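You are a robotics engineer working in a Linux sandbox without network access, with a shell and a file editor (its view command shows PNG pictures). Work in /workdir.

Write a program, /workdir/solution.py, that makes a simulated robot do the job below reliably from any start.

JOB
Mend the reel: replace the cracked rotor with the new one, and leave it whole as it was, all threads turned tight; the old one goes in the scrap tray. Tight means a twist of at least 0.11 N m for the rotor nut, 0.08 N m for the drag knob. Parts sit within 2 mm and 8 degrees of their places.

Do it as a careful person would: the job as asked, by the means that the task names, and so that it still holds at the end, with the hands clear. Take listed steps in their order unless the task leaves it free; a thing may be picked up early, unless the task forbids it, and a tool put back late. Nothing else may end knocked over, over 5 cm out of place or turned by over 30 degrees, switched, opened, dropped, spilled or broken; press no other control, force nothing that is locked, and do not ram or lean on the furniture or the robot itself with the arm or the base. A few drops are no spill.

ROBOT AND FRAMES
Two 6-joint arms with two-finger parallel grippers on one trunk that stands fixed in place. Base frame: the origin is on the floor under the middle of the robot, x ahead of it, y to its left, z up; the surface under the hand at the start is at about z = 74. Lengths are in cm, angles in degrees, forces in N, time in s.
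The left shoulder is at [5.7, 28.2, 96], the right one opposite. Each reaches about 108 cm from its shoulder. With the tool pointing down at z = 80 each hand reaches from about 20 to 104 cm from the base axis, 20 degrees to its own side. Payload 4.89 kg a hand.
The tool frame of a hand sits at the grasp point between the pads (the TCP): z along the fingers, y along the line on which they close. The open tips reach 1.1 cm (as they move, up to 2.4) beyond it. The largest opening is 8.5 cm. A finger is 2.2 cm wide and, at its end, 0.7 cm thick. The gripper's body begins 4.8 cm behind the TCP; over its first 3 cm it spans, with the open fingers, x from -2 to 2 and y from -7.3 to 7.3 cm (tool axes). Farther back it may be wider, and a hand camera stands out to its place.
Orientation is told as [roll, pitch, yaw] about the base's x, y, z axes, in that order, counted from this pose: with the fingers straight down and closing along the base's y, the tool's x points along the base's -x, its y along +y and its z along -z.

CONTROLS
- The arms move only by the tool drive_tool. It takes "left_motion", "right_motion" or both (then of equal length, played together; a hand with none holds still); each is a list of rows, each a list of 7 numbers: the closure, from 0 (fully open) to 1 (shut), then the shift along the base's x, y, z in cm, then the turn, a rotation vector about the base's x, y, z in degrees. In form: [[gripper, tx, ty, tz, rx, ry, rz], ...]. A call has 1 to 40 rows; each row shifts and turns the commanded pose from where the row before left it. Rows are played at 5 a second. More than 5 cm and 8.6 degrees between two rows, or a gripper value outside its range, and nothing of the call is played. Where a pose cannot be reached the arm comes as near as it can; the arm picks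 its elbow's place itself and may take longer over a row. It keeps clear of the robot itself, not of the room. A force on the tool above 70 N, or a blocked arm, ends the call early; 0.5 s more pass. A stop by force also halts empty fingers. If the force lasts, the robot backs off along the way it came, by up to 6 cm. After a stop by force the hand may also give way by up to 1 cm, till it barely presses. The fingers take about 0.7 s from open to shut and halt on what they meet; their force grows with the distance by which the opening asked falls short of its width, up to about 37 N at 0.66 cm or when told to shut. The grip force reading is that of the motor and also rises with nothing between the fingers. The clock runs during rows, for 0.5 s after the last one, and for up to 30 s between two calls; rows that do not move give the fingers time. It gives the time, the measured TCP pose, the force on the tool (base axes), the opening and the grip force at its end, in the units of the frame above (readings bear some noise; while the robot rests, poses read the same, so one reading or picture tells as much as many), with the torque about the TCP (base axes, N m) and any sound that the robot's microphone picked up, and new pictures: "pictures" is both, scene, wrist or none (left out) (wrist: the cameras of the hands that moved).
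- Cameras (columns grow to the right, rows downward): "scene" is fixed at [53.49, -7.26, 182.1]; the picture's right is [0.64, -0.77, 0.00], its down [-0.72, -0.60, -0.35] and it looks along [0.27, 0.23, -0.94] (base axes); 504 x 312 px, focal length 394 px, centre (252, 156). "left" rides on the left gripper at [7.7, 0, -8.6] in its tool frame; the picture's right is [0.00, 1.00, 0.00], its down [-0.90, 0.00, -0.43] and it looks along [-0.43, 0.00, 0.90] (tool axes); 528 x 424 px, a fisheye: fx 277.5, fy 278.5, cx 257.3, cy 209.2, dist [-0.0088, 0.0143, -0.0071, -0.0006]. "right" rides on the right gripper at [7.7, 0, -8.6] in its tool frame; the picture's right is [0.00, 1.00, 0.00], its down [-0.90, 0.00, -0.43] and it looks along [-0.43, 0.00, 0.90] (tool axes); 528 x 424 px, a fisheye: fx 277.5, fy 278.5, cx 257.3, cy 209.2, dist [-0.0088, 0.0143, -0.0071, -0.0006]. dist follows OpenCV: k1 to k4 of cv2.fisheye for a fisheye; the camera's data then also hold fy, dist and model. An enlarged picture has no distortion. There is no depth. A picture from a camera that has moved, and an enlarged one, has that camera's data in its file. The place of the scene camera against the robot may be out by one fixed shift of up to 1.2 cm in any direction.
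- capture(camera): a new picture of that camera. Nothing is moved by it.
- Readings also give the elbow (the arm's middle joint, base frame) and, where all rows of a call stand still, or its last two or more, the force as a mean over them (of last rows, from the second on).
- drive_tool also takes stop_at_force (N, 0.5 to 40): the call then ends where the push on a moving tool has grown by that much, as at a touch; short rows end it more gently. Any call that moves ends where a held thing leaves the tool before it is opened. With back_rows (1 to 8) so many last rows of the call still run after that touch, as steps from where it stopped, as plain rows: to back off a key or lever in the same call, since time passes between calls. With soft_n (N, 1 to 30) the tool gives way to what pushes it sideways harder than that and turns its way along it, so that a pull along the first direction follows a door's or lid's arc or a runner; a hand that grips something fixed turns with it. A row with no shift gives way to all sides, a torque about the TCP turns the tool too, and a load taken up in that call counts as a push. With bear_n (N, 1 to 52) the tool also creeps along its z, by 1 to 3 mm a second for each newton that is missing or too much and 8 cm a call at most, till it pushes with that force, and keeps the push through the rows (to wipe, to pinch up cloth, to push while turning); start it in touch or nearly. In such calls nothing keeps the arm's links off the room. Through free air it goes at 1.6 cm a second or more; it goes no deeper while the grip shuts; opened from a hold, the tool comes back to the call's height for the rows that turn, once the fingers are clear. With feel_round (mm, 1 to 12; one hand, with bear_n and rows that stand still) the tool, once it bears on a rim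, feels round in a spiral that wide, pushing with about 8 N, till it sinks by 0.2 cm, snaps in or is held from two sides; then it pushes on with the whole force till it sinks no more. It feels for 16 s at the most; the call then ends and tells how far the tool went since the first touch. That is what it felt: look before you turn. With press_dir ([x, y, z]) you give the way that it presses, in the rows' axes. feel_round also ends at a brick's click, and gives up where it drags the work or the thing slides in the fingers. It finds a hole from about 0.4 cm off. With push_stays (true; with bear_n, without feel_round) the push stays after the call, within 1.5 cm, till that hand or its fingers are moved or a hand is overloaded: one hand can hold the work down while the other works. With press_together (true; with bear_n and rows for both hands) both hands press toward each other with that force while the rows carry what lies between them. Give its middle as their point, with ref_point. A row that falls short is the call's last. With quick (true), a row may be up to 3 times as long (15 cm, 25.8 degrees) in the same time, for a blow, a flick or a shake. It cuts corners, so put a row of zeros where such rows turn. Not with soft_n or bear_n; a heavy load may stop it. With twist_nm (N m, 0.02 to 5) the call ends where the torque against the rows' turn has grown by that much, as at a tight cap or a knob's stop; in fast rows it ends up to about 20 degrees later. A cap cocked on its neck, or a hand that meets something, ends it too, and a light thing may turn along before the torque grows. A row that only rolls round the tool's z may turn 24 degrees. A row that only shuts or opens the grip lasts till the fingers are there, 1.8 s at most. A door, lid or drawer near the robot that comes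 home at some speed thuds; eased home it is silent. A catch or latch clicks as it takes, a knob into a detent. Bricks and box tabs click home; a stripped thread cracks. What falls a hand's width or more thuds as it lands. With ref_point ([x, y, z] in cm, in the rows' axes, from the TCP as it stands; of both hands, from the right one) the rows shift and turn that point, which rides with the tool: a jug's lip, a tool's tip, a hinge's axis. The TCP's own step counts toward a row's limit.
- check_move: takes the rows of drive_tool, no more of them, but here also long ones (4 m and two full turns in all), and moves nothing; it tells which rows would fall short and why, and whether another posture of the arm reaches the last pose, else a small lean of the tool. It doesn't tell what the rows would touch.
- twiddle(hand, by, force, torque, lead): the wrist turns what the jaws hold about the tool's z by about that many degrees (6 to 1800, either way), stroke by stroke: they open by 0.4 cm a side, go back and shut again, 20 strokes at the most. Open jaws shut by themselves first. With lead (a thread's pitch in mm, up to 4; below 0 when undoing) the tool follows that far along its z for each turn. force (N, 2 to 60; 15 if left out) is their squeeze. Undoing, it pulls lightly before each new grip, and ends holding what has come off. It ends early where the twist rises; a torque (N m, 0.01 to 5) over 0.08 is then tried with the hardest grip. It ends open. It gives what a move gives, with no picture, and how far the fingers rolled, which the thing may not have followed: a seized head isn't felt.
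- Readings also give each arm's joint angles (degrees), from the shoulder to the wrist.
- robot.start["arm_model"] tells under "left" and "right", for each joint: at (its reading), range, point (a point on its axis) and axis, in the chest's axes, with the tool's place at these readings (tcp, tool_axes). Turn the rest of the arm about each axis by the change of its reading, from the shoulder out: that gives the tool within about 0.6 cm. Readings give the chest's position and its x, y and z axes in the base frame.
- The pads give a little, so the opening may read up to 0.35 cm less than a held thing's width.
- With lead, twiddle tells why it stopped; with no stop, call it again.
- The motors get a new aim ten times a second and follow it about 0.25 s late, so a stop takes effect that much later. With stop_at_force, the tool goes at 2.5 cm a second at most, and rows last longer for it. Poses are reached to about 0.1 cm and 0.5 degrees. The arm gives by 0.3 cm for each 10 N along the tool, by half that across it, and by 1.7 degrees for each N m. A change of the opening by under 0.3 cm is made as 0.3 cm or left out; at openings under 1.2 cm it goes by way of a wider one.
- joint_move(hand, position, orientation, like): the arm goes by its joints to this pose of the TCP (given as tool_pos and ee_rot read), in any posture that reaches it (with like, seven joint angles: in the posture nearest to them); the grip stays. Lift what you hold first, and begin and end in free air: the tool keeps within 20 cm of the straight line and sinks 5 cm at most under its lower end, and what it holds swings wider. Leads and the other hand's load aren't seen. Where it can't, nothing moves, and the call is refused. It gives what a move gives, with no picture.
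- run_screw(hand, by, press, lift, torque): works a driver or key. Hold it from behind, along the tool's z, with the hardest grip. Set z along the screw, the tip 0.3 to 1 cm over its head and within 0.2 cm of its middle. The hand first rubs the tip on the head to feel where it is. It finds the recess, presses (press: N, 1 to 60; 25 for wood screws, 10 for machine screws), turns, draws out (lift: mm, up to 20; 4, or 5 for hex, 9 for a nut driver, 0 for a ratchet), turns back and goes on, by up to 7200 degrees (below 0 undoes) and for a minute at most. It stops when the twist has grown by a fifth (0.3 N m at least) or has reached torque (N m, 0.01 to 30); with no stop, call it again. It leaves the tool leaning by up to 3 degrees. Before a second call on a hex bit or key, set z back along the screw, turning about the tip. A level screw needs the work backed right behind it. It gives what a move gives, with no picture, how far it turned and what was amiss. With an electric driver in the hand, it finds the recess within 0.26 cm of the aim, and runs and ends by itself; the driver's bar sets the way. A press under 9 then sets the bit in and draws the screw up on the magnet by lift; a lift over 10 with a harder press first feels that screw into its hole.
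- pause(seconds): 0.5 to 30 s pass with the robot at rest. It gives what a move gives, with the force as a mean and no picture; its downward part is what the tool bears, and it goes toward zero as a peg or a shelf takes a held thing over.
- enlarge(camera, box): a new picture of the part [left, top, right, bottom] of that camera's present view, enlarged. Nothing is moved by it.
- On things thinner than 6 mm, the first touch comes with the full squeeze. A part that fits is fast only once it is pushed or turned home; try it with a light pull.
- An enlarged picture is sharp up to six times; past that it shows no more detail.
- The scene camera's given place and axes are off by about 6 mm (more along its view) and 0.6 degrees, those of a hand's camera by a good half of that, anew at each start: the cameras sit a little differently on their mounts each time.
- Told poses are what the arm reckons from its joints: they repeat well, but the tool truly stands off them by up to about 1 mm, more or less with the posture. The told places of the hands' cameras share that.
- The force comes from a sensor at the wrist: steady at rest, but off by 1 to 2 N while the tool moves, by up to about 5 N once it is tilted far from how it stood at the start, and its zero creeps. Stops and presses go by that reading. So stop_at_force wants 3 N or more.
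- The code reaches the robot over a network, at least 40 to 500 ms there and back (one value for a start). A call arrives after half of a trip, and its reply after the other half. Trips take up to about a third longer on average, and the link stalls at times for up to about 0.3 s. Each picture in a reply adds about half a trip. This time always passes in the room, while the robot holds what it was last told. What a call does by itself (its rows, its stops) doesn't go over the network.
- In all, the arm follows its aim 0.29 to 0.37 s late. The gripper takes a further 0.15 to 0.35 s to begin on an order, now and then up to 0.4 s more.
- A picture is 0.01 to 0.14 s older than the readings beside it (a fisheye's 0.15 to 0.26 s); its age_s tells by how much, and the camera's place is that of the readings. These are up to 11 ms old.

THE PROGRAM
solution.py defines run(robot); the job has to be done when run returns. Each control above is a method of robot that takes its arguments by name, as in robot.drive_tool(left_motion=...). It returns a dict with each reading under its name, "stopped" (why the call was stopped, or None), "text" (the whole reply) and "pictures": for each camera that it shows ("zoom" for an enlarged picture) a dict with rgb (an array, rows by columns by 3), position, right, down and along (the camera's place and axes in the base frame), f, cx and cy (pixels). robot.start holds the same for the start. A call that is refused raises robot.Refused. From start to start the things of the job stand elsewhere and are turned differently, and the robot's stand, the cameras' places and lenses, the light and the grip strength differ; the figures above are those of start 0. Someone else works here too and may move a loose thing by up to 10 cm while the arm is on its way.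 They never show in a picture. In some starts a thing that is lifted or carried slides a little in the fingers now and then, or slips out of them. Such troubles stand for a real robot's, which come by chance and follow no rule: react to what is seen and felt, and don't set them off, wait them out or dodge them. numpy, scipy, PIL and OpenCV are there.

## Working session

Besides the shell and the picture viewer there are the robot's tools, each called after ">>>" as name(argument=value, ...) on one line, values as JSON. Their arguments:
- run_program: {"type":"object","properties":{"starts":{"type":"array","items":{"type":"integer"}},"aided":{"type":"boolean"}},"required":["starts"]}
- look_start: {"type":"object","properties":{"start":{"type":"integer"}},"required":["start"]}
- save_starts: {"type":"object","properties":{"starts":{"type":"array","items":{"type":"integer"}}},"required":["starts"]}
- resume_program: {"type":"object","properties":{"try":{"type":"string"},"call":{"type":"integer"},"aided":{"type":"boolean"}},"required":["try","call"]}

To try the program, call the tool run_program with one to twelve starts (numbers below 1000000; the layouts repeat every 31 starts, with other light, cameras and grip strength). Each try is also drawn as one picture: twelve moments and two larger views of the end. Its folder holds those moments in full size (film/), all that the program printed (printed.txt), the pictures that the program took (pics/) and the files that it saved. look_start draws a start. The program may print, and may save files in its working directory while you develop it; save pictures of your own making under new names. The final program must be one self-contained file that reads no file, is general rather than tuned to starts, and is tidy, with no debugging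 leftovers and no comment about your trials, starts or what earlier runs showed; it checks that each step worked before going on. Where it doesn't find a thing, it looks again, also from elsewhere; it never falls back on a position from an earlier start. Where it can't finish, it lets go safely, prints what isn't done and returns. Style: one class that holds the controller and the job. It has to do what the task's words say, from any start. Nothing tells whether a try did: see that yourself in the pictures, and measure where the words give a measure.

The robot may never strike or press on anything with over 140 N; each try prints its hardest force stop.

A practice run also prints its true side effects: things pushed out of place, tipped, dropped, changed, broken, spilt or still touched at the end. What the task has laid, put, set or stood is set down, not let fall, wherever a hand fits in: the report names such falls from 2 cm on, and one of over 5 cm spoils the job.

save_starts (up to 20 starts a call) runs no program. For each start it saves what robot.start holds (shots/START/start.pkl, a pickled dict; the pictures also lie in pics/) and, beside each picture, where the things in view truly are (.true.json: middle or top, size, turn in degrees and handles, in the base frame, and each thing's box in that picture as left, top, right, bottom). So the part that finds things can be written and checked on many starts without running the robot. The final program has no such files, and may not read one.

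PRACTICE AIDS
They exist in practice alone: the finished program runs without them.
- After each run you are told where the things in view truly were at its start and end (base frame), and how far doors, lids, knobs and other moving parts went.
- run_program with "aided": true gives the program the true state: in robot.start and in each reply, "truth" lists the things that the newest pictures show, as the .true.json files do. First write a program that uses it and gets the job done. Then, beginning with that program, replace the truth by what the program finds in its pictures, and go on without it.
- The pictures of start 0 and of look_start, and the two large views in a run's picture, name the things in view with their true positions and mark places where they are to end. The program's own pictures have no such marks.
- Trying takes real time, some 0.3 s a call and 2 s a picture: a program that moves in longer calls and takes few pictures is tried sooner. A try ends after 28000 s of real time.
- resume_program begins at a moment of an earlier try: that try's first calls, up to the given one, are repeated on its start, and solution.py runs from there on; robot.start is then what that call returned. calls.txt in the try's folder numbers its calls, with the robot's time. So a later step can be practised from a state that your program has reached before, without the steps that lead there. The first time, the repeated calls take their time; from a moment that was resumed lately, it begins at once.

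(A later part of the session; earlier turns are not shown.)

```bash
cd /workdir && sed -n 420,860p dev/reel.py
```

```text
        image = cv2.GaussianBlur(np.sqrt(picture["rgb"].astype(np.float32) / 255), (0, 0), sigma)
        across, down = (0.31 * sigma * cv2.Sobel(image, -1, *order) for order in ((1, 0), (0, 1)))
        xx, yy, xy = (across * across).sum(2), (down * down).sum(2), (across * down).sum(2)
        strength = np.sqrt(xx + yy) + 1e-6
        field = np.dstack([xx - yy, 2 * xy]) / (strength * (strength + 0.06))[..., None]
        pixels = self.project(picture, points)
        u, v = np.moveaxis(self.project(picture, points + 0.01 * tangents) - pixels, -1, 0)
        edges = self.sample(field.astype(np.float32), pixels)
        agreement = (edges[..., 0] * (v * v - u * u) - edges[..., 1] * 2 * u * v) / (u * u + v * v + 1e-12)
        return np.average(agreement, axis=-1, weights=weights)

    @staticmethod
    def rim_points(rims, ray, spacing=7.5):
        """Points and tangents on the rims of an upright part that is seen along the ray."""
        points, tangents = [], []
        for radius, height, arc in rims:
            angles = np.arctan2(-ray[1], -ray[0]) + np.radians(np.arange(spacing / 2 - arc, arc, spacing))
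            points.append(np.c_[radius * np.cos(angles), radius * np.sin(angles), np.full(len(angles), height)])
            tangents.append(np.c_[-np.sin(angles), np.cos(angles), np.zeros(len(angles))])
        return np.vstack(points), np.vstack(tangents)

    @staticmethod
    def rotor_outline():
        """Points and tangents on the arms and the bail of a rotor whose bail points along x."""
        points, tangents = [], []
        for y in (-3.95, -3.2, 3.2, 3.95):
            corners = np.array([(-0.85, y, 1.5), (-0.85, y, 5.5), (-0.47, y, 6.2),
                                (0.47, y, 6.2), (0.85, y, 5.5), (0.85, y, 1.5)])
            for start, end, count in zip(corners, corners[1:], (8, 3, 4, 3, 8)):
                points.append(np.linspace(start, end, count + 2)[1:-1])
                tangents.append(np.tile((end - start) / np.linalg.norm(end - start), (count, 1)))
        arc = np.linspace(-1.25, 1.25, 40)
        for side in (-0.1, 0.1):
            points.append(np.c_[0.45 + (4.6 + side) * np.cos(arc), (4.2 + side) * np.sin(arc), 5.3 + 0.2 * np.cos(arc)])
            tangents.append(np.c_[-np.sin(arc), np.cos(arc), np.zeros(len(arc))])
        return np.vstack(points), np.vstack(tangents)

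    def fit(self, picture, part, guess, span, depth=0.0, way=None):
        """The foot of an upright part near the guess, and how well its rims match there.

        The foot is sought within span to the sides and within depth along the way, which is
        the line of sight unless given.
        """
        foot, rims = np.array(guess, float), part.rims
        on_shaft = self.axis is not None and self.distance(guess, self.axis) < 0.5
        if on_shaft and guess[2] + rims[0][1] < self.table + SHAFT_TIP - 1.9:
            rims = [(radius, height, min(arc, 150 if radius > 0.7 else 75)) for radius, height, arc in rims]
        for step, blur in ((0.1, 0.07), (0.03, 0.035), (0.01, 0.02)):
            ray = foot + part.rims[0][1] * UP - picture["position"]
            line, stride = (ray / ray[2], 4 * step) if way is None else (way, step)
            sideways = step * np.arange(-round(span / step), round(span / step) + 1)
            along = stride * np.arange(-round(depth / stride), round(depth / stride) + 1)
            x, y, z = (values.ravel() for values in np.meshgrid(sideways, sideways, along))
            feet = foot + np.c_[x, y, np.zeros(len(x))] + np.outer(z, line)
            points, tangents = self.rim_points(rims, ray)
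            scores = self.match(picture, feet[:, None] + points, tangents, blur)
            foot = feet[scores.argmax()]
            span, depth = min(span, 1.2 * step), min(depth, 1.2 * stride)
        return foot, scores.max()

    def bail_heading(self, foot, around=0.0, span=180):
        """The direction in which the bail of the rotor at this foot points."""
        picture = self.close_up(foot + 4.5 * UP, 6.0)
        points, tangents = self.rotor_outline()
        for step, blur in ((2.0, 0.09), (0.5, 0.04)):
            headings = around + np.arange(-span, span + step, step)
            turns = Rotation.from_euler("z", headings, degrees=True).inv().as_matrix()
            around, span = headings[self.match(picture, foot + points @ turns, tangents @ turns, blur).argmax()], 3
        return around

    def match_lying(self, picture, part, feet, turns, blur):
        """How well the part in each of these poses explains the picture's edges and covers just what isn't wood."""
        skin, axes = part.skin, turns.as_matrix().transpose(0, 2, 1)
        points = feet[:, None] + skin.points @ axes
        rays = turns.inv().apply(picture["position"] - points.mean(axis=1))
        facing = rays / np.linalg.norm(rays, axis=1, keepdims=True) @ skin.normals.transpose(0, 2, 1)
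        shown = np.where(skin.smooth, np.abs(facing[0]) < 0.13, facing.max(axis=0) > 0)
        brown = cv2.blur(self.tints(cv2.blur(picture["rgb"], (4, 4)))["brown"].astype(np.float32), (9, 9))
        pixels = self.project(picture, points).astype(np.float32)
        astray = self.sample(brown, pixels, outside=1).mean(axis=1)
        ways = np.float32([(np.cos(angle), np.sin(angle)) for angle in np.radians(np.arange(0, 360, 22.5))])
        centres = pixels.mean(axis=1, keepdims=True)
        margin = (blur + 0.15) * picture["f"] / np.linalg.norm(feet[0] - picture["position"])
        beside = centres + (((pixels - centres) @ ways.T).max(axis=1) + margin)[..., None] * ways
        missed = 1 - self.sample(brown, beside, outside=1).mean(axis=1)
        return self.match(picture, points, skin.tangents @ axes, blur, shown) + 0.6 * (0.4 - astray) - 0.3 * missed

    def fit_lying(self, pictures, part, xy):
        """The foot and the turn of a part that lies anyhow near xy, and how well it matches there.

        A crowd of guesses in the part's resting poses is thinned out and shaken, ever more gently.
        """
        random, count = np.random.default_rng(0), 2000
        middle, size, span = part.height / 2 * UP, 0.06 + 0.05 * part.radius, min(0.4 + part.radius / 2, 2.6)
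        turns = Rotation.from_euler("ZYZ", np.c_[random.uniform(0, 360, count), random.choice(part.rests, count)],
                                    degrees=True)
        places = np.c_[xy[:2] + random.uniform(-span, span, (count, 2)), np.zeros(count)]
        for shake in np.geomspace(1, 0.1, 16):
            feet = places - turns.apply(middle) * (1, 1, 0)
            feet[:, 2] += self.table - (turns.as_matrix()[:, 2] @ part.skin.points.T).min(axis=1)
            blur = max(size * shake, 0.025)
            scores = np.mean([self.match_lying(picture, part, feet, turns, blur) for picture in pictures], axis=0)
            best = np.argsort(0.08 * places[:, 2] - scores)[:int(250 * shake ** 2)]
            result = feet[best[0]], turns[best[0]], scores[best[0]]
            parents = np.resize(best, int(count * shake ** 0.7))
            noise = shake * random.normal(size=(len(parents), 7))
            noise[:len(best)] = 0
            places = places[parents] + size * noise[:, :3] * (1.2, 1.2, 0.5)
            places[:, 2] = np.clip(places[:, 2], 0, 1)
            turns = (Rotation.from_rotvec(noise[:, 3:6] * (3, 3, 10), degrees=True) * turns[parents]
                     * Rotation.from_rotvec(noise[:, 6:] * 12 * UP, degrees=True))
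        return result

    def stands_out(self, picture, part, foot, turn):
        """How much more of the part's colours there is within its outline than round it."""
        tints = self.tints(cv2.blur(picture["rgb"], (4, 4)))
        tinted = np.any([tints[colour] for colour in part.colours], axis=0)
        outline = cv2.convexHull(self.project(picture, foot + turn.apply(part.skin.points)).astype(np.int32))
        inside = cv2.fillConvexPoly(np.zeros(tinted.shape, np.uint8), outline, 1)
        away = cv2.distanceTransform(1 - inside, cv2.DIST_L2, 3) / np.sqrt(inside.sum() + 1)
        shares = [(tinted & mask).sum() / (mask.sum() + 1) for mask in (inside > 0, (away > 0.05) & (away < 0.25))]
        return shares[0] - shares[1]

    def upside_down(self, pictures, part, foot):
        """Whether a part that lies flat shows its underside: a ring its wide chamfer, the spool no gold."""
        if not part.bore:
            ring = foot + self.rim_points([(0.7 * part.radius, part.height, 180)], UP)[0]
            seen = [self.sample(picture["rgb"], self.project(picture, ring[None])) for picture in pictures]
            return self.tints(np.vstack(seen))[part.colours[0]].mean() < 0.3
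        lead = []
        for picture in pictures:
            centre = self.fit(picture, part, foot, 0.5)[0]
            narrow, wide = (SimpleNamespace(rims=((part.bore + chamfer, part.height, 180),
                                                  (part.bore, part.height - chamfer, 180))) for chamfer in (0.06, 0.12))
            narrow, wide = (self.fit(picture, bore, centre, 0.1)[1] for bore in (narrow, wide))
            if max(narrow, wide) > GOOD_MATCH:
                lead.append(narrow - wide)
        return bool(lead) and np.median(lead) < 0.12

    # ---- Finding things ----

    def look(self, part, guess, span, **freedom):
        """The foot of the part if it stands near the guess, else None."""
        radius, height, _ = part.rims[0]
        picture = self.close_up(guess + height * UP, 1.3 * radius + span + 0.4 * freedom.get("depth", 0.0))
        foot, score = self.fit(picture, part, guess, span, **freedom)
        return foot if score > GOOD_MATCH else None

    def spot(self, picture, part, z):
        """The foot of the part if the wide picture shows it standing at this height, else None."""
        radius, height, _ = part.rims[0]
        size = 2 * int(0.8 * radius / CELL) + 1
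        share = cv2.blur(self.colours(picture, z + height)[part.colours[0]].astype(np.float32), (size, size))
        likely = share > 0.12
        for other in self.parts:
            if other is not part and other.place is not None and not other.on_reel:
                likely &= self.distance(GRID, other.place) > 1.5
        cells = GRID[likely][np.argsort(-share[likely])[:30000]]
        if not len(cells):
            return None
        feet = np.c_[cells, np.full(len(cells), z)]
        points, tangents = self.rim_points([rim for rim in part.rims if rim[2] == 180], UP, spacing=15)
        scores = self.match(picture, feet[:, None] + points, tangents, 0.12)
        for _ in range(3):
            foot = self.look(part, feet[scores.argmax()], 0.6)
            if foot is not None:
                return foot
            scores[self.distance(feet, feet[scores.argmax()]) < 1.5] = -1
        return None

    def spot_tray(self, picture):
        """The middle and the heading of the red tray if the wide picture shows enough of it, else None."""
        colours = self.colours(picture, self.table + 1.8)
        red, wood = colours["red"].astype(np.float32), colours["wood"].astype(np.float32)
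        x, y = np.meshgrid(*[np.arange(-48, 49) * CELL] * 2)
        best, tray = 0.25, None
        for heading in range(0, 90, 6):
            cos, sin = np.cos(np.radians(heading)), np.sin(np.radians(heading))
            out = np.maximum(np.abs(x * cos - y * sin), np.abs(y * cos + x * sin))
            inside = (out < TRAY_SIDE / 2 + 0.2).astype(np.float32)
            around = (out < TRAY_SIDE / 2 + 2.0) - inside
            scores = (cv2.filter2D(red - wood, -1, inside, borderType=cv2.BORDER_CONSTANT)
                      + cv2.filter2D(0.3 * wood - red, -1, around, borderType=cv2.BORDER_CONSTANT)) / inside.sum()
            if scores.max() > best:
                best, tray = scores.max(), np.r_[GRID.reshape(-1, 2)[scores.argmax()], heading]
        return tray

    def look_around(self):
        """Wide pictures from one lookout after the other, with both hands."""
        for hand in sorted(SIDES, key=lambda hand: hand != self.hand):
            for x, y, height, pitch in LOOKOUTS:
                self.use(hand)
                self.travel((x, SIDES[hand] * y), z=self.table + height, pitch=pitch, opening=FULL_OPENING)
                yield self.scan()

    def search(self, name, detect):
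        """Looks around till detect finds its thing in a picture."""
        for found in map(detect, self.look_around()):
            if found is not None:
                return found
        raise LookupError(f"the {name} can't be found")

    def suspects(self, picture, part):
        """Evidence and place of the three blobs in a wide picture that have most of the part's size and colour."""
        level, eye = self.table + 0.4 * part.height + 0.3, picture["position"]
        colours, known = self.colours(picture, level), np.zeros(self.bare.shape, bool)
        for x, y, radius, bottom, top in self.obstacles(part):
            for z in np.linspace(bottom, top, 5):
                scale = (eye[2] - level) / (eye[2] - z)
                known |= self.distance(GRID, eye[:2] + scale * ((x, y) - eye[:2])) < scale * radius + 0.3
        if "red" in part.colours:
            known = self.distance(GRID, self.tray) < TRAY_SIDE
        thing = colours["seen"] & ~colours["brown"]
        for z in (self.table, self.table + TRAY_HEIGHT):
            thing &= ~(colours["red"] & self.within_tray(eye[:2] + (GRID - eye[:2]) * (eye[2] - z) / (eye[2] - level)))
        weights = []
        for mask in (thing, thing & np.any([colours[colour] for colour in part.colours], axis=0)):
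            mask = cv2.morphologyEx(mask.astype(np.uint8), cv2.MORPH_OPEN, np.ones((3, 3), np.uint8))
            _, blobs, sizes, _ = cv2.connectedComponentsWithStats(mask)
            large = sizes[blobs, cv2.CC_STAT_AREA] > 14 * (part.radius / CELL) ** 2
            off_table = np.isin(blobs, np.r_[blobs[0], blobs[-1], blobs[:, 0], blobs[:, -1]])
            weights.append(mask * np.where(known | large | off_table, 0.3, 1.0))
        size = 0.55 * min(part.radius, 3.6) / CELL
        evidence = cv2.GaussianBlur(sum(weights), (0, 0), size) - cv2.GaussianBlur(weights[0], (0, 0), 2.5 * size)
        evidence *= np.interp(self.distance(GRID, eye), (20, 55), (1.0, 0.2))
        found = []
        while len(found) < 3 and evidence.max() > 0.1:
            found.append((evidence.max(), GRID.reshape(-1, 2)[evidence.argmax()]))
            evidence[self.distance(GRID, found[-1][1]) < part.radius + 2] = 0
        return found

    def leads(self, part, near):
        """Places where a lost part may be, the likeliest first; the hands look around for them as needed."""
        if near is not None:
            yield near
        self.travel(self.pose(), z=self.table + 24, opening=FULL_OPENING)
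        doubtful = []
        for picture in chain([self.scan()], self.look_around()):
            upright, suspects = self.spot(picture, part, self.table), self.suspects(picture, part)
            yield from [] if upright is None else [upright]
            yield from (xy for evidence, xy in suspects if evidence > 0.5)
            doubtful += suspects
        yield from (xy for _, xy in sorted(doubtful, key=lambda suspect: -suspect[0]))

    def views_of(self, part, xy):
        """Close-ups from three sides of what lies at or near the place, with its evidence and middle as a blob."""
        self.use(self.hand_for(xy, self.worker))
        stand, shoulder = np.array(xy[:2]), self.shoulder(self.hand)[:2]
        while self.spare_reach(self.hand, stand, self.cruise_height(stand)) < 1.5 or stand[0] > BACK_OF_TABLE - 6:
            stand += (shoulder - stand) / self.distance(stand, shoulder)
        self.travel(stand, opening=FULL_OPENING)
        nearby = [blob for blob in self.suspects(self.scan(), part) if self.distance(blob[1], xy) < part.radius + 2]
        (evidence, xy), pictures = nearby[0] if nearby else (0.0, xy[:2]), []
        for yaw in (0, 120, -120):
            self.plan_roll(yaw - self.aim[self.hand][5])
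            self.play(rest=2)
            pictures.append(self.close_up(np.r_[xy, self.table + part.height / 2], 1.3 * part.radius + 1.8))
        return pictures, evidence, xy

    def examine(self, part, xy):
        """The foot of the part and its heading, tilt and spin if it lies near the place, else None."""
        pictures, evidence, xy = self.views_of(part, xy)
        foot, turn, score = self.fit_lying(pictures, part, xy)
        middle, up = foot + turn.apply(part.height / 2 * UP), turn.apply(UP)
        contrast = np.median([self.stands_out(picture, part, foot, turn) for picture in pictures])
        distinct = contrast > (0.22 if evidence > 0.6 or self.is_rotor(part) else 0.45)
        if score < (FAIR_MATCH if distinct else SURE_MATCH):
            return None
        for x, y, radius, bottom, top in self.obstacles(part):
            if self.distance(middle, (x, y)) < min(radius, 3.6) and bottom < middle[2] < top:
                return None
        if up[2] > 0.95 or (abs(up[2]) > 0.85 and not part.wires):
            flat = middle - part.height / 2 * UP
            flat[2] = self.table if flat[2] < self.table + 0.35 else flat[2]
            flipped = not part.wires and self.upside_down(pictures, part, flat)
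            heading = np.degrees(np.arctan2(*turn.apply((1, 0, 0))[1::-1]))
            return flat + flipped * part.height * UP, np.array([heading, 180.0 * flipped, 0.0])
        if part.bore and up @ part.up < 0:
            foot, turn = 2 * middle - foot, turn * self.rotation([180, 0, 0])
        return foot, turn.as_euler("ZYZ", degrees=True)

    def find(self, part, near=None):
        """Finds how a loose part lies: near a given place, in the hand's view, or else anywhere."""
        part.place, part.on_reel, dismissed = None, False, []
        for xy in self.leads(part, near):
            if len(dismissed) < 12 and all(self.distance(xy, other) > 1.5 for other in dismissed):
                lie = self.examine(part, xy)
                if lie is not None:
                    return lie
                dismissed.append(xy)
        raise LookupError(f"the {part.name} can't be found")

    def find_on_shaft(self, part):
        """Looks whether the part is on the reel's shaft, and notes at what height."""
        self.travel(self.axis, opening=FULL_OPENING)
        lowest, highest = self.table + part.seat - 0.4, self.table + SHAFT_TIP - part.mouth + 0.2
        foot = self.look(part, np.r_[self.axis, self.table + part.seat], 0.2)
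        if foot is None:
            foot = self.look(part, np.r_[self.axis, (lowest + highest) / 2], 0.1, depth=(highest - lowest) / 2, way=UP)
        part.on_reel = foot is not None
        if part.on_reel:
            part.place = np.r_[self.axis, foot[2]]
            if self.is_rotor(part):
                part.heading = self.bail_heading(part.place)
        return part.on_reel

    def calibrate(self, part, guess):
        """Measures the error of the camera's mount on a part seen from several sides; returns its foot."""
        top = part.rims[0][1] * UP
        lens = self.camera[self.hand]["position"]
        views = []
        for dx, dy, dz, yaw in ((-4, 4, 6, 0), (-4, -4, 2, 0), (0, 0, 0, 0), (0, 0, 0, 120), (0, 0, 0, -120)):
            xy = guess[:2] + (dx, SIDES[self.hand] * dy)
            self.plan(xy, self.cruise_height(xy) + dz, opening=FULL_OPENING)
            self.plan_roll(yaw - self.aim[self.hand][5])
            self.play(rest=2)
            foot = self.look(part, guess, 1.5, depth=0.8)
            if foot is None:
                return None
            origin, axes = self.tool_frame()
            views.append((origin, axes, axes.T @ (foot + top - origin) - lens))

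        def misfit(unknown):
            turn = Rotation.from_rotvec(unknown[3:6], degrees=True)
            terms = [unknown[:6] / 0.35]
            for origin, axes, sight in views:
                miss = axes.T @ (np.r_[unknown[6:], guess[2]] + top - origin) - lens - unknown[:3] - turn.apply(sight)
                along = sight * (miss @ sight) / (sight @ sight)
                terms.append((miss - along) / 0.015 + along / 0.15)
            return np.concatenate(terms)

        solution = least_squares(misfit, np.r_[np.zeros(6), guess[:2]])
        if np.abs(solution.fun).max() > 8:
            return None
        self.camera_error[self.hand] = solution.x[:6]
        return np.r_[solution.x[6:], guess[2]]

    # ---- Room ----

    def within_tray(self, points):
        cos, sin = np.cos(np.radians(self.tray[2])), np.sin(np.radians(self.tray[2]))
        return np.abs((points[..., :2] - self.tray[:2]) @ ((cos, -sin), (sin, cos))).max(axis=-1) < TRAY_SIDE / 2 + 0.5

    def obstacles(self, but):
        """Rows of x, y, radius, bottom and top of the jig, the tray and every known part but one."""
        turn = self.rotation([0, 0, self.old_rotor.home]).as_matrix()[:2, :2]
        cylinders = [(*(self.axis + turn @ (x, y)), radius, self.table + bottom, self.table + top)
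                     for x, y, radius, bottom, top in JIG]
        cylinders += [(*part.place[:2], part.radius, part.place[2], part.place[2] + part.height)
                      for part in self.parts if part is not but and part.place is not None]
        wall = [(TRAY_SIDE / 2, y, 0) for y in np.linspace(-TRAY_SIDE / 2, TRAY_SIDE / 2, 10, endpoint=False)]
        for heading in self.tray[2] + np.arange(0, 360, 90):
            cylinders += [(*(self.tray[:2] + point[:2]), 1.0, self.table, self.table + TRAY_HEIGHT)
                          for point in self.rotation([0, 0, heading]).apply(wall)]
        return np.array(cylinders)

    def clearance(self, part, poses, balls):
        """How far the balls and the wrist stay, in each of these poses, from all but the part and the table."""
        poses = np.array(poses)
        axes = self.rotation(poses[:, 3:]).as_matrix()
        wrist = poses[:, :3] + 24.2 * axes[..., 2]
        outward = np.cross(UP, wrist - self.shoulder(self.hand))
        outward /= np.linalg.norm(outward, axis=1, keepdims=True)
        inward = np.cross(axes[..., 2], outward)
        knuckle = wrist + 10 * inward / np.linalg.norm(inward, axis=1, keepdims=True)
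        centres = np.hstack([poses[:, None, :3] + balls[:, :3] @ axes.transpose(0, 2, 1),
                             np.stack([knuckle, knuckle + 13 * SIDES[self.hand] * outward], axis=1)])
        radii, obstacles = np.r_[balls[:, 3], 6.5, 6.5], self.obstacles(part)
        aside = self.distance(centres[:, :, None], obstacles) - obstacles[:, 2]
        apart = np.maximum(centres[..., 2:] - obstacles[:, 4], obstacles[:, 3] - centres[..., 2:])
        gaps = np.hypot(np.maximum(aside, 0), np.maximum(apart, 0)).min(axis=2)
        back = max(BACK_OF_TABLE, part.place[0] + part.radius)
        gaps = np.minimum(gaps, back + 0.25 * (centres[..., 2] - self.table) - centres[..., 0])
        return (gaps - radii).min(axis=1)

    def free_spot(self, part, hands):
        """The bare place nearest to the reel's front that leaves these hands room to grip the part."""
        room = CELL * cv2.distanceTransform(np.pad(self.bare, 1).astype(np.uint8), cv2.DIST_L2, 5)[1:-1, 1:-1] + 1.5
        for x, y, radius, *_ in self.obstacles(part):
            room = np.minimum(room, self.distance(GRID, (x, y)) - radius)
        cost = self.distance(GRID, self.axis - (20, 0)) + 10 * np.maximum(part.radius + 6.5 - room, 0)
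        cost += 10 * np.maximum(19 - self.distance(GRID, self.axis), 0)
        cost += 10 * np.maximum(GRID[..., 0] - self.axis[0] + 4, 0)
        for hand in hands:
            cost += 10 * np.maximum(6 - self.spare_reach(hand, GRID, self.cruise_height(GRID)), 0)
        return GRID.reshape(-1, 2)[cost.argmin()]

    def grasp_yaw(self, part):
        """The tool's yaw that keeps the fingers off a rotor's arms and the hand off its surroundings, else None."""
        yaws = np.arange(-124.0, 125.0, 2.0)
        askew = np.abs(self.wrapped(2 * (yaws + 90 - part.heading))) / 2 * self.is_rotor(part)
        costs = np.where(askew > 24, np.inf, askew + 0.1 * np.abs(yaws))
        if not part.on_reel:
            room, view = np.full((2, len(yaws)), np.inf)
            for rise in (0, 2, 5, 8, 12):
                poses = [(*(part.place + (part.grip + rise) * UP), 0, 0, yaw) for yaw in yaws]
                room = np.minimum(room, self.clearance(part, poses, self.hand_balls(part.opening)))
                view = np.minimum(view, self.clearance(part, poses, np.array(SIGHT)))
            costs += np.where(np.minimum(room, view) < 0.05, np.inf, 40 * np.maximum(1.5 - room, 0))
        return yaws[costs.argmin()] if np.isfinite(costs.min()) else None

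    def is_rotor(self, part):
        return part is self.old_rotor or part is self.new_rotor

    # ---- Threads ----

    def regrip(self, part, wrist, raised):
        """Lets go of the part, which is so far above its seat, rolls the wrist to this angle and grips again."""
        self.plan(opening=part.opening)
        self.plan(self.axis, self.table + part.seat + np.clip(raised, 0, THREAD_LENGTH) + part.grip)
        self.plan_roll(wrist - self.wrist())
        self.plan(opening=0.0)
        done = self.play()
        self.aim[self.hand][2] = self.pose()[2]
        return done and self.grips(part.width)

    def unscrew(self, part):
        """Turns the gripped part stroke by stroke till a light pull lifts it."""
        raised = part.place[2] - self.table - part.seat
        for _ in range(12):
            if not self.regrip(part, -WRIST_LIMIT, raised):
                return False
            self.plan_roll(2 * WRIST_LIMIT, LEAD)
            raised += 2 * WRIST_LIMIT * LEAD
            self.plan(z=self.aim[self.hand][2] + 0.25)
            self.play(rest=3)
            light = self.read("wrist_force")[2] - self.hold.force > -2.0
            if light and not self.feel(self.pose()[2] + 1.0, force=8):
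                return True
        return False

    def screw_on(self, part):
        """Turns the part down its thread: briskly, then slowly, and in small steps till it takes its torque."""
        turned, small_steps, twists = 0.0, 0, []
        self.move(z=self.aim[self.hand][2] - 0.1)
        while turned < 12 * 360:
            if self.wrist() < 8 - WRIST_LIMIT and not self.regrip(part, WRIST_LIMIT, THREAD_LENGTH - turned * LEAD):
                return False
            before, slack = self.wrist(), 0.9 * THREAD_LENGTH / LEAD - turned
            if small_steps:
                self.plan_roll(-1.6, LEAD)
```

```bash
cd /workdir && sed -n 860,1325p dev/reel.py
```

```text
                self.plan_roll(-1.6, LEAD)
                free = self.play()
            elif slack > 30:
                self.plan_roll(-min(WRIST_LIMIT + before, slack), LEAD)
                free = self.play(twist_nm=0.15)
            else:
                self.plan_roll(-min(WRIST_LIMIT + before, 195), LEAD, turn=5.0)
                free = self.play(twist_nm=0.08)
            turned += max(before - self.wrist(), 1.6)
            twists.append(self.read("moment")[2] - self.hold.twist)
            if small_steps and (twists[-1] > part.torque or min(twists[-20:]) > 0.6 * part.torque):
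                return True
            small_steps = 4 if twists[-1] > 0.06 or not free else max(small_steps - 1, 0)
        return False

    # ---- Handling ----

    def held_foot(self):
        origin, axes = self.tool_frame()
        return origin + axes @ self.hold.offset

    def approach(self, part):
        """Brings the open hand close over a loose part and measures it anew; False if it is gone or hemmed in."""
        self.travel(part.place, opening=FULL_OPENING)
        self.scan()
        foot = self.look(part, part.place, 1.5)
        if foot is not None and self.hand not in self.camera_error:
            foot = self.calibrate(part, foot)
        if foot is None:
            return False
        part.place = foot
        if self.is_rotor(part):
            part.heading = self.bail_heading(foot)
        yaw = self.grasp_yaw(part)
        if yaw is None:
            return False
        self.plan(foot, opening=part.opening)
        self.plan_roll(yaw - self.aim[self.hand][5])
        self.play()
        height = foot[2] + part.grip + 5
        if self.distance(foot, self.axis) < 18 and self.feel(height):
            return False
        self.move(z=height, rest=2)
        foot = self.look(part, part.place, 0.6)
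        part.place = part.place if foot is None else foot
        return foot is not None

    def take(self, part):
        """Grips the part, on the reel or on the table, and lifts it clear."""
        if part.on_reel:
            self.travel(self.axis, opening=FULL_OPENING)
            self.scan()
            self.plan(opening=part.opening)
            self.plan_roll(self.grasp_yaw(part) - self.aim[self.hand][5])
        elif not self.approach(part):
            return False
        above = part.place[2] + max(part.height + FINGERTIP + 0.8, 0 if part.on_reel else part.grip + 4.5)
        if not self.hover(part.place, above):
            return False
        unloaded = self.read("wrist_force")[2]
        if self.feel(part.place[2] + part.grip) or not self.move(opening=0.0, rest=1) or not self.grips(part.width):
            self.move(opening=part.opening)
            return False
        origin, axes = self.tool_frame()
        foot = None if part.on_reel else self.look(part, part.place, 0.6)
        offset = axes.T @ ((part.place if foot is None else foot) - origin)
        self.hold = SimpleNamespace(offset=offset, width=part.width, hang=part.grip, force=unloaded)
        if self.is_rotor(part):
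            part.heading = self.bail_heading(self.held_foot(), part.heading, 14)
        self.hold.turn = part.heading - self.pose()[5]
        if part.on_reel and part.torque and not self.unscrew(part):
            raise RuntimeError(f"the {part.name} doesn't come off its thread")
        self.held = part
        clear = self.cruise_height(self.axis) if part.on_reel else self.pose()[2] + 1.0
        if self.feel(clear, force=10) and self.holds():
            self.let_go(part)
            return False
        return self.holds()

    def let_go(self, part):
        """Opens the hand where it is and draws it up."""
        part.place = self.held_foot()
        part.heading = self.pose()[5] + self.hold.turn
        part.on_reel = self.distance(part.place, self.axis) < 1.0
        self.held = None
        self.move(opening=part.opening)
        self.move(z=self.cruise_height(part.place), rest=1)

    def set_down(self, part, xy, surface):
        """Lowers the held part till it stands on the surface; False if something else is in the way."""
        hang = self.pose()[2] - self.held_foot()[2]
        self.move(xy=xy, z=min(self.aim[self.hand][2], surface + hang + 7))
        if not self.holds():
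            return False
        touched = self.feel(surface + hang - 0.8)
        if not self.holds() or not touched or self.held_foot()[2] > surface + 1.6:
            return False
        self.let_go(part)
        part.place[2] = surface
        return True

    def lay_aside(self, part, hands=None):
        """Sets the held part down on a free place that the hands can reach."""
        for _ in range(3):
            xy = self.free_spot(part, hands or {self.hand, self.worker})
            yaw = 0.0 if self.is_rotor(part) else np.clip(self.aim[self.hand][5], -125, 125)
            if self.travel(xy, yaw) and self.set_down(part, xy, self.table):
                return True
            if not self.holds():
                return False
            self.bare[self.distance(GRID, xy) < 3] = False
        raise RuntimeError(f"there is no free place for the {part.name}")

    def scrap(self, part):
        """Stands the held rotor in the middle of the tray, and looks whether it is there."""
        for yaw in (0, 0, 60, -60, 0):
            heading = np.radians(yaw + self.hold.turn)
            xy = self.tray[:2] - 1.3 * np.array([np.cos(heading), np.sin(heading)])
            if self.spare_reach(self.hand, xy, self.cruise_height(xy)) < 0 or not self.travel(xy, yaw):
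                return False
            tray = self.spot_tray(self.scan())
            if tray is not None:
                shift, self.tray = (tray - self.tray)[:2], tray
                if np.linalg.norm(shift) < 1.5:
                    return self.set_down(part, xy + shift, self.table + TRAY_FLOOR) and self.in_tray(part)
        if self.lay_aside(part):
            self.tray = self.search("scrap tray", self.spot_tray)
        return False

    def in_tray(self, part):
        self.move(z=self.aim[self.hand][2] + 3, opening=FULL_OPENING, rest=2)
        foot, tray = self.look(part, part.place, 1.5), self.spot_tray(self.scan())
        return foot is not None and tray is not None and self.distance(foot, tray) < 3.5

    def has_slid(self, part):
        """Whether the held part has moved in the fingers since it was gripped."""
        foot = self.look(part, self.held_foot(), 0.6)
        return foot is None or self.distance(foot, self.held_foot()) > 0.1

    def slide_on(self, part):
        """Lowers the held part over the shaft to its seat or to the start of its thread."""
        offset = self.held_foot() - self.pose()[:3]
        end = self.table + part.seat + (THREAD_LENGTH if part.torque else 0.0)
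        if not self.hover(self.axis - offset[:2], self.table + SHAFT_TIP + 0.4 - part.mouth - offset[2]):
            return False
        self.hold.twist = self.read("moment")[2]
        for _ in range(4):
            self.feel(end - 0.5 - offset[2], force=5)
            if not self.holds():
                return False
            if self.held_foot()[2] < end + 0.2:
                return True
            self.play(rest=5, bear_n=8, feel_round=3)
            self.aim[self.hand] = self.pose()
        self.feel(self.cruise_height(self.axis), force=15)
        return False

    def mount(self, part):
        """Puts the held part on the reel as it was, and looks whether it sits."""
        if not self.travel(self.axis, 125.0 if part.torque else self.wrapped(part.home - self.hold.turn)):
            return False
        if part.torque:
            self.plan_roll(WRIST_LIMIT - self.wrist())
        if not self.play(rest=1) or self.has_slid(part) or not self.slide_on(part):
            return False
        tight = not part.torque or self.screw_on(part)
        self.let_go(part)
        return tight and self.seated(part)

    def seated(self, part):
        if not self.find_on_shaft(part) or abs(part.place[2] - self.table - part.seat) > 0.4:
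            return False
        return not self.is_rotor(part) or abs(self.wrapped(part.heading - part.home)) < 4

    # ---- Fallen parts ----

    def fits_hand(self, points, width):
        """Whether each set of points, placed like HAND, stays off the hand that closes on this width."""
        x, y, z = np.moveaxis(points, -1, 0)
        outside, rise = np.abs(y) - width / 2, z + self.fingertip(width)
        finger = (rise > -0.2) & (np.abs(x) < PAD_WIDTH / 2 + 0.4) & (outside < 1.6)
        knuckle = (rise > PAD_LENGTH - 0.2) & (np.abs(x) < 2.0)
        return ~((outside > 0.08) & (finger | knuckle) | (z > 4.6)).any(axis=-1)

    def closings(self, part, foot, angles):
        """Attitude, middle, width, line of touch and risk of each way in which the fingers can close on the part.

        They close across its axis on one of its belts, or pinch it from any side.
        """
        turn = Rotation.from_euler("ZYZ", angles, degrees=True)
        axis = turn.apply(UP)
        for low, high, width in part.belts:
            sides = angles[2] + np.array([0, 180]) if width > 7 else range(0, 360, 15)
            spins = Rotation.from_euler("ZYZ", [(*angles[:2], side) for side in sides], degrees=True)
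            for spin, slant in product(spins, range(-180, 180, 9)):
                attitude = spin * self.rotation([0, slant, 0])
                yield attitude, foot + (low + high) / 2 * axis, width, (high - low) * attitude.inv().apply(axis), 0.0
        middle = foot + np.mean(part.profile, axis=0)[1] * axis
        for pitch, yaw in product(PITCHES[::3], range(-135, 136, 15)):
            attitude = self.rotation([0, pitch, yaw])
            x, y, _ = attitude.inv().apply(foot + turn.apply(part.skin.points) - middle).T
            y = y[np.abs(x) < PAD_WIDTH / 2 + 0.4]
            yield attitude, middle + attitude.apply((0, (y.min() + y.max()) / 2, 0)), np.ptp(y), 0.7 * UP, 3.0

    def leaning_grips(self, part, foot, angles):
        """Ways to grip the part as it lies.

        Each has the tool's pose, the width gripped, the part's middle and axis as the hand holds them, the pitch and
        the TCP's height for setting it down, and a cost that is lowest for a roomy, sure grip that rights it.
        """
        turn = Rotation.from_euler("ZYZ", angles, degrees=True)
        points = foot + turn.apply(part.skin.points)
        across, depth = (grid.ravel() for grid in np.meshgrid(np.arange(-1.2, 1.3, 0.15), np.arange(0, 2.1, 0.15)))
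        ups = np.c_[-np.sin(np.radians(PITCHES)), np.zeros(len(PITCHES)), np.cos(np.radians(PITCHES))]
        for attitude, contact, width, line, risk in self.closings(part, foot, angles):
            lean = np.degrees(np.arccos(np.clip(attitude.apply(UP)[2], -1, 1)))
            if lean > PITCHES[-1] + 0.5 or abs(attitude.as_euler("xyz", degrees=True)[2]) > 140 or width > 7.9:
                continue
            balls = self.hand_balls(width + 0.4, min(width + 1.4, FULL_OPENING))
            offsets = np.c_[across, np.zeros(len(across)), depth - self.fingertip(width)]
            length, line = np.linalg.norm(line), np.linspace(-line / 2, line / 2, 21)
            on_pad = length * np.mean((np.abs(across[:, None] + line[:, 0]) < PAD_WIDTH / 2)
                                      & (np.abs(depth[:, None] + line[:, 2] - PAD_LENGTH / 2) < PAD_LENGTH / 2), axis=1)
            places, local = contact - attitude.apply(offsets), attitude.inv().apply(points - contact)
            above = places[:, 2] + (attitude.apply(balls[:, :3])[:, 2] - balls[:, 3]).min() - self.table
            usable = np.flatnonzero((on_pad > min(0.38, 0.9 * length)) & (above > 0.12))
            usable = usable[self.fits_hand(local + offsets[usable, None], width)]
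            if not len(usable):
                continue
            poses = np.c_[places[usable], np.tile(attitude.as_euler("xyz", degrees=True), (len(usable), 1))]
            room, edge = self.clearance(part, poses, balls), np.minimum(PAD_WIDTH / 2 - np.abs(across), depth)
            taking = (risk + 0.01 * lean + 2 * max(width + 1.4 - FULL_OPENING, 0)
                      + np.where(room > 0.1, np.maximum(1 - room, 0), np.inf)
                      + (0.8 * np.maximum(0.6 - edge, 0) + 4 * np.maximum(0.7 - on_pad, 0))[usable])
            axis = attitude.inv().apply(turn.apply(UP))
            tilts = np.degrees(np.arccos(np.clip(ups @ axis, -1, 1)))
            hangs = -(offsets[usable] @ ups.T + (local @ ups.T).min(axis=0))
            drops = np.maximum((balls[:, 3:] - balls[:, :3] @ ups.T).max(axis=0) - hangs, 0)
            costs = (taking[:, None] + np.where(drops < 1.2, 1.2 * drops, np.inf) + 0.01 * np.abs(PITCHES)
                     + np.where(tilts < part.steady - 12, 0.03 * tilts, 5 + 0.06 * np.abs(tilts - 90)))
            which, pitch = np.unravel_index(costs.argmin(), costs.shape)
            if np.isfinite(costs.min()):
                pose = poses[which]
                yield SimpleNamespace(
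                    cost=costs.min(), pose=pose, width=width, balls=balls, axis=axis, across=attitude.apply((0, 1, 0)),
                    middle=attitude.inv().apply(foot + turn.apply(part.height / 2 * UP) - pose[:3]),
                    pitch=PITCHES[pitch], height=self.table + hangs[which, pitch] + drops[which, pitch],
                    hang=np.linalg.norm(points - pose[:3], axis=1).max(), missed=False)

    def way_in(self, pose):
        """Poses that lead from the cruise height down beside the pose and along the fingers into it."""
        start = self.backed(pose, 5)
        top = np.r_[start[:2], max(self.cruise_height(start), start[2] + 4), start[3:]]
        return [np.r_[top[:3], 0, 0, top[5]], top, start, pose]

    def way_is_clear(self, part, pose, balls, room):
        """Whether the hand can lean and go in to the pose, with room to spare."""
        poses = self.way_in(pose)
        passed = np.vstack([np.linspace(start, goal, 7) for start, goal in zip(poses, poses[1:])])
        return self.clearance(part, passed, balls).min() > room and self.reaches(poses)

    def back_out(self):
        """Draws the hand back along the fingers and up, letting go of what is caught, and sets it straight."""
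        _, top, start, _ = self.way_in(self.pose())
        if not (self.creep(start, force=10) and self.move(z=top[2])):
            if not self.creep(np.r_[self.pose()[:2], top[2:]], force=15):
                self.held = None
                self.move(opening=self.read("width") + 1.0)
                if not (self.creep(start, force=15) and self.creep(top, force=15)):
                    raise RuntimeError("the hand is caught")
        self.move(xy=self.pose(), rest=1)

    def shift_fallen(self, part, foot, angles, tried):
        """Tries to set the part down in the open, nearer to upright; returns where it should now be, if known."""
        xy = self.free_spot(part, {self.hand, self.worker})
        ways = list(self.leaning_grips(part, foot, angles))
        for way, earlier in product(ways, tried):
            way.cost += 0.6 * (way.width == earlier.width and way.axis @ earlier.axis > 0.96)
            way.cost += 2.0 * (earlier.missed and abs(way.across @ earlier.across) > 0.9)
        for way in sorted(ways, key=lambda way: way.cost):
            if not self.way_is_clear(part, way.pose, way.balls, 0.1):
                continue
            for yaw in (90, -90, 60, -60, 120, -120, 30, -30):
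                attitude = self.rotation([0, way.pitch, yaw])
                release = np.r_[xy - attitude.apply(way.middle)[:2], way.height, 0, way.pitch, yaw]
                if self.way_is_clear(part, release, way.balls, 1.0):
                    tried.append(way)
                    way.missed = not self.take_leaning(part, way)
                    if way.missed:
                        return way.pose[:3] + self.rotation(way.pose[3:]).apply(way.middle)
                    part.up = attitude.apply(way.axis)
                    return xy if self.set_down_leaning(release) else None
        raise LookupError(f"the {part.name} lies where the hand can't take it")

    def take_leaning(self, part, way):
        level, top, start, pose = self.way_in(way.pose)
        if not self.travel(level, level[5], level[2], opening=way.width + 1.4):
            return False
        if self.move(xy=top, lean=top[3:5], rest=1) and self.creep(start):
            self.creep(pose)
        if np.linalg.norm(self.pose()[:3] - pose[:3]) < 0.4:
            if self.move(opening=0.0, rest=3) and 0.5 < self.read("width") < way.width + 0.4:
                self.held = part
                self.hold = SimpleNamespace(offset=way.hang * UP, width=self.read("width"), hang=way.hang, turn=0.0)
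            else:
                self.move(opening=way.width + 1.4)
        self.back_out()
        return self.holds()

    def set_down_leaning(self, pose):
        """Leans the held part as in the pose, lowers it till it or a finger touches the table, and lets go."""
        if not self.travel(pose, pose[5]) and not self.holds():
            return False
        if self.move(xy=pose, yaw=pose[5], lean=pose[3:5], turn=5.0) and self.move(z=pose[2] + 4):
            self.feel(pose[2] - 1.0)
        placed = self.holds()
        self.held = None
        self.move(opening=self.hold.width + 1.0, rest=3)
        self.back_out()
        return placed

    def stand_up(self, part):
        """Finds a lost part and sees to it that it stands upright, with room to grip it from above."""
        near, tried = None, []
        for _ in self.attempts():
            foot, angles = self.find(part, near)
            part.place, part.heading = foot, angles[0]
            if angles[1] == 0 and self.grasp_yaw(part) is not None:
                return
            near = self.shift_fallen(part, foot, angles, tried)
            self.held = None
        raise LookupError(f"the {part.name} can't be stood up")

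    # ---- Whole moves ----

    def recover(self, part):
        """After a failed step: empties the hand and finds out where the part is."""
        if self.holds() and self.lay_aside(part):
            return
        near_reel = self.hand == self.worker and self.distance(self.pose(), self.axis) < 6
        self.held = None
        self.move(opening=part.opening)
        self.move(z=max(self.aim[self.hand][2], self.cruise_height(self.pose())))
        if not (near_reel and self.find_on_shaft(part)):
            self.stand_up(part)

    def hand_for(self, xy, preferred):
        """The preferred hand if it reaches the place well, else the one that reaches it better."""
        spare = {hand: self.spare_reach(hand, xy, self.cruise_height(xy) + 3) for hand in SIDES}
        return preferred if spare[preferred] > 1.5 else max(spare, key=spare.get)

    def transfer(self, part, deliver):
        """Takes the part and delivers it, by way of the table if that needs both hands."""
        for _ in self.attempts():
            giver = self.hand_for(self.tray, self.worker) if deliver == self.scrap else self.worker
            self.use(self.worker if part.on_reel else self.hand_for(part.place, giver))
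            if self.take(part):
                if self.hand == giver and deliver(part):
                    return
                if self.hand != giver and self.lay_aside(part, SIDES):
                    continue
            self.recover(part)
            if deliver == self.lay_aside and not part.on_reel:
                return
        raise RuntimeError(f"the {part.name} could not be moved to its place")

    # ---- The job ----

    def survey(self):
        """Finds the reel, the new rotor and the tray, and measures the reel closely."""
        knob, spool = self.stack[:2]
        reel = SimpleNamespace(**REEL_TOP)
        self.use("left")
        foot = self.search("reel", lambda picture: self.spot(picture, reel, self.table + spool.seat))
        self.axis = foot[:2]
        self.new_rotor.place = self.search("new rotor", lambda picture: self.spot(picture, self.new_rotor, self.table))
        self.tray = self.search("scrap tray", self.spot_tray)
        self.worker = max(SIDES, key=lambda hand: self.spare_reach(hand, foot, foot[2]))
        self.use(self.worker)
        for _ in range(3):
            self.travel(foot, z=self.table + 26)
            seen = self.look(reel, foot, 2.5)
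            seen = None if seen is None else self.calibrate(reel, seen)
            if seen is not None:
                break
        else:
            raise RuntimeError("the reel can't be measured")
        self.axis = seen[:2]
        top = self.table + knob.seat + knob.height + FINGERTIP
        self.plan(z=top + 1.5)
        self.plan_roll(-self.aim[self.hand][5])
        self.move(xy=self.axis, opening=0.0, rest=3)
        if not self.feel(top - 1.5):
            raise RuntimeError("the drag knob can't be felt")
        error = self.pose()[2] - top
        self.table += error
        self.camera_error[self.hand][2] -= error
        self.move(z=top + error + 1.0)
        for part in (*self.stack, self.old_rotor):
            part.place, part.on_reel = np.r_[self.axis, self.table + part.seat], True
        self.note_heading()

    def note_heading(self):
        """Measures how the cracked rotor is turned; the new one is to sit the same way."""
        self.travel(self.axis, opening=FULL_OPENING)
        heading = self.bail_heading(self.old_rotor.place)
        self.old_rotor.heading = self.old_rotor.home = self.new_rotor.home = heading

    def discard(self):
        """Scraps the cracked rotor; if it gets out of reach on the way, that doesn't hold up the repair."""
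        try:
            self.transfer(self.old_rotor, self.scrap)
        except LookupError as trouble:
            if self.old_rotor.place is None or not self.within_tray(self.old_rotor.place):
                print(f"Not done: put the cracked rotor in the tray; {trouble}.")

    def square_rotor(self):
        """Fits the new rotor and its nut anew if the rotor has turned away under the nut."""
        rotor, nut = self.new_rotor, self.stack[-1]
        for _ in range(2):
            rotor.heading = self.bail_heading(rotor.place)
            if abs(self.wrapped(rotor.heading - rotor.home)) < 6:
                return
            for part, deliver in ((nut, self.lay_aside), (rotor, self.mount), (nut, self.mount)):
                self.transfer(part, deliver)

    def steps(self):
        """The job's steps in their order, each with what it is called."""
        yield "find the reel, the new rotor and the tray", self.survey, ()
        for part in self.stack:
            yield f"take off the {part.name}", self.transfer, (part, self.lay_aside)
            if part.name == "spool":
                yield "measure the cracked rotor", self.note_heading, ()
        yield "put the cracked rotor in the tray", self.discard, ()
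        for part in (self.new_rotor, *reversed(self.stack)):
            yield f"fit the {part.name}", self.transfer, (part, self.mount)
            if part.name == "rotor nut":
                yield "see that the new rotor sits as the old one did", self.square_rotor, ()

    def withdraw(self):
        """Sets down whatever is still held and takes the hand out of the way."""
        self.rows, self.aim[self.hand] = [], self.pose()
        if self.holds():
            self.lay_aside(self.held)
        self.held = None
        self.move(opening=self.read("width") + 1.2)
        self.park()

    def mend(self):
        steps = list(self.steps())
        try:
            while steps:
                _, action, arguments = steps[0]
                action(*arguments)
                steps.pop(0)
            print("The reel is mended.")
        except (LookupError, RuntimeError, self.robot.Refused) as trouble:
            print(f"Stopped: {trouble}. Not done: {'; '.join(name for name, _, _ in steps)}.")
        try:
            self.withdraw()
        except (RuntimeError, self.robot.Refused) as trouble:
            print(f"The hand could not be withdrawn: {trouble}.")


def run(robot):
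    ReelRepair(robot).mend()
```

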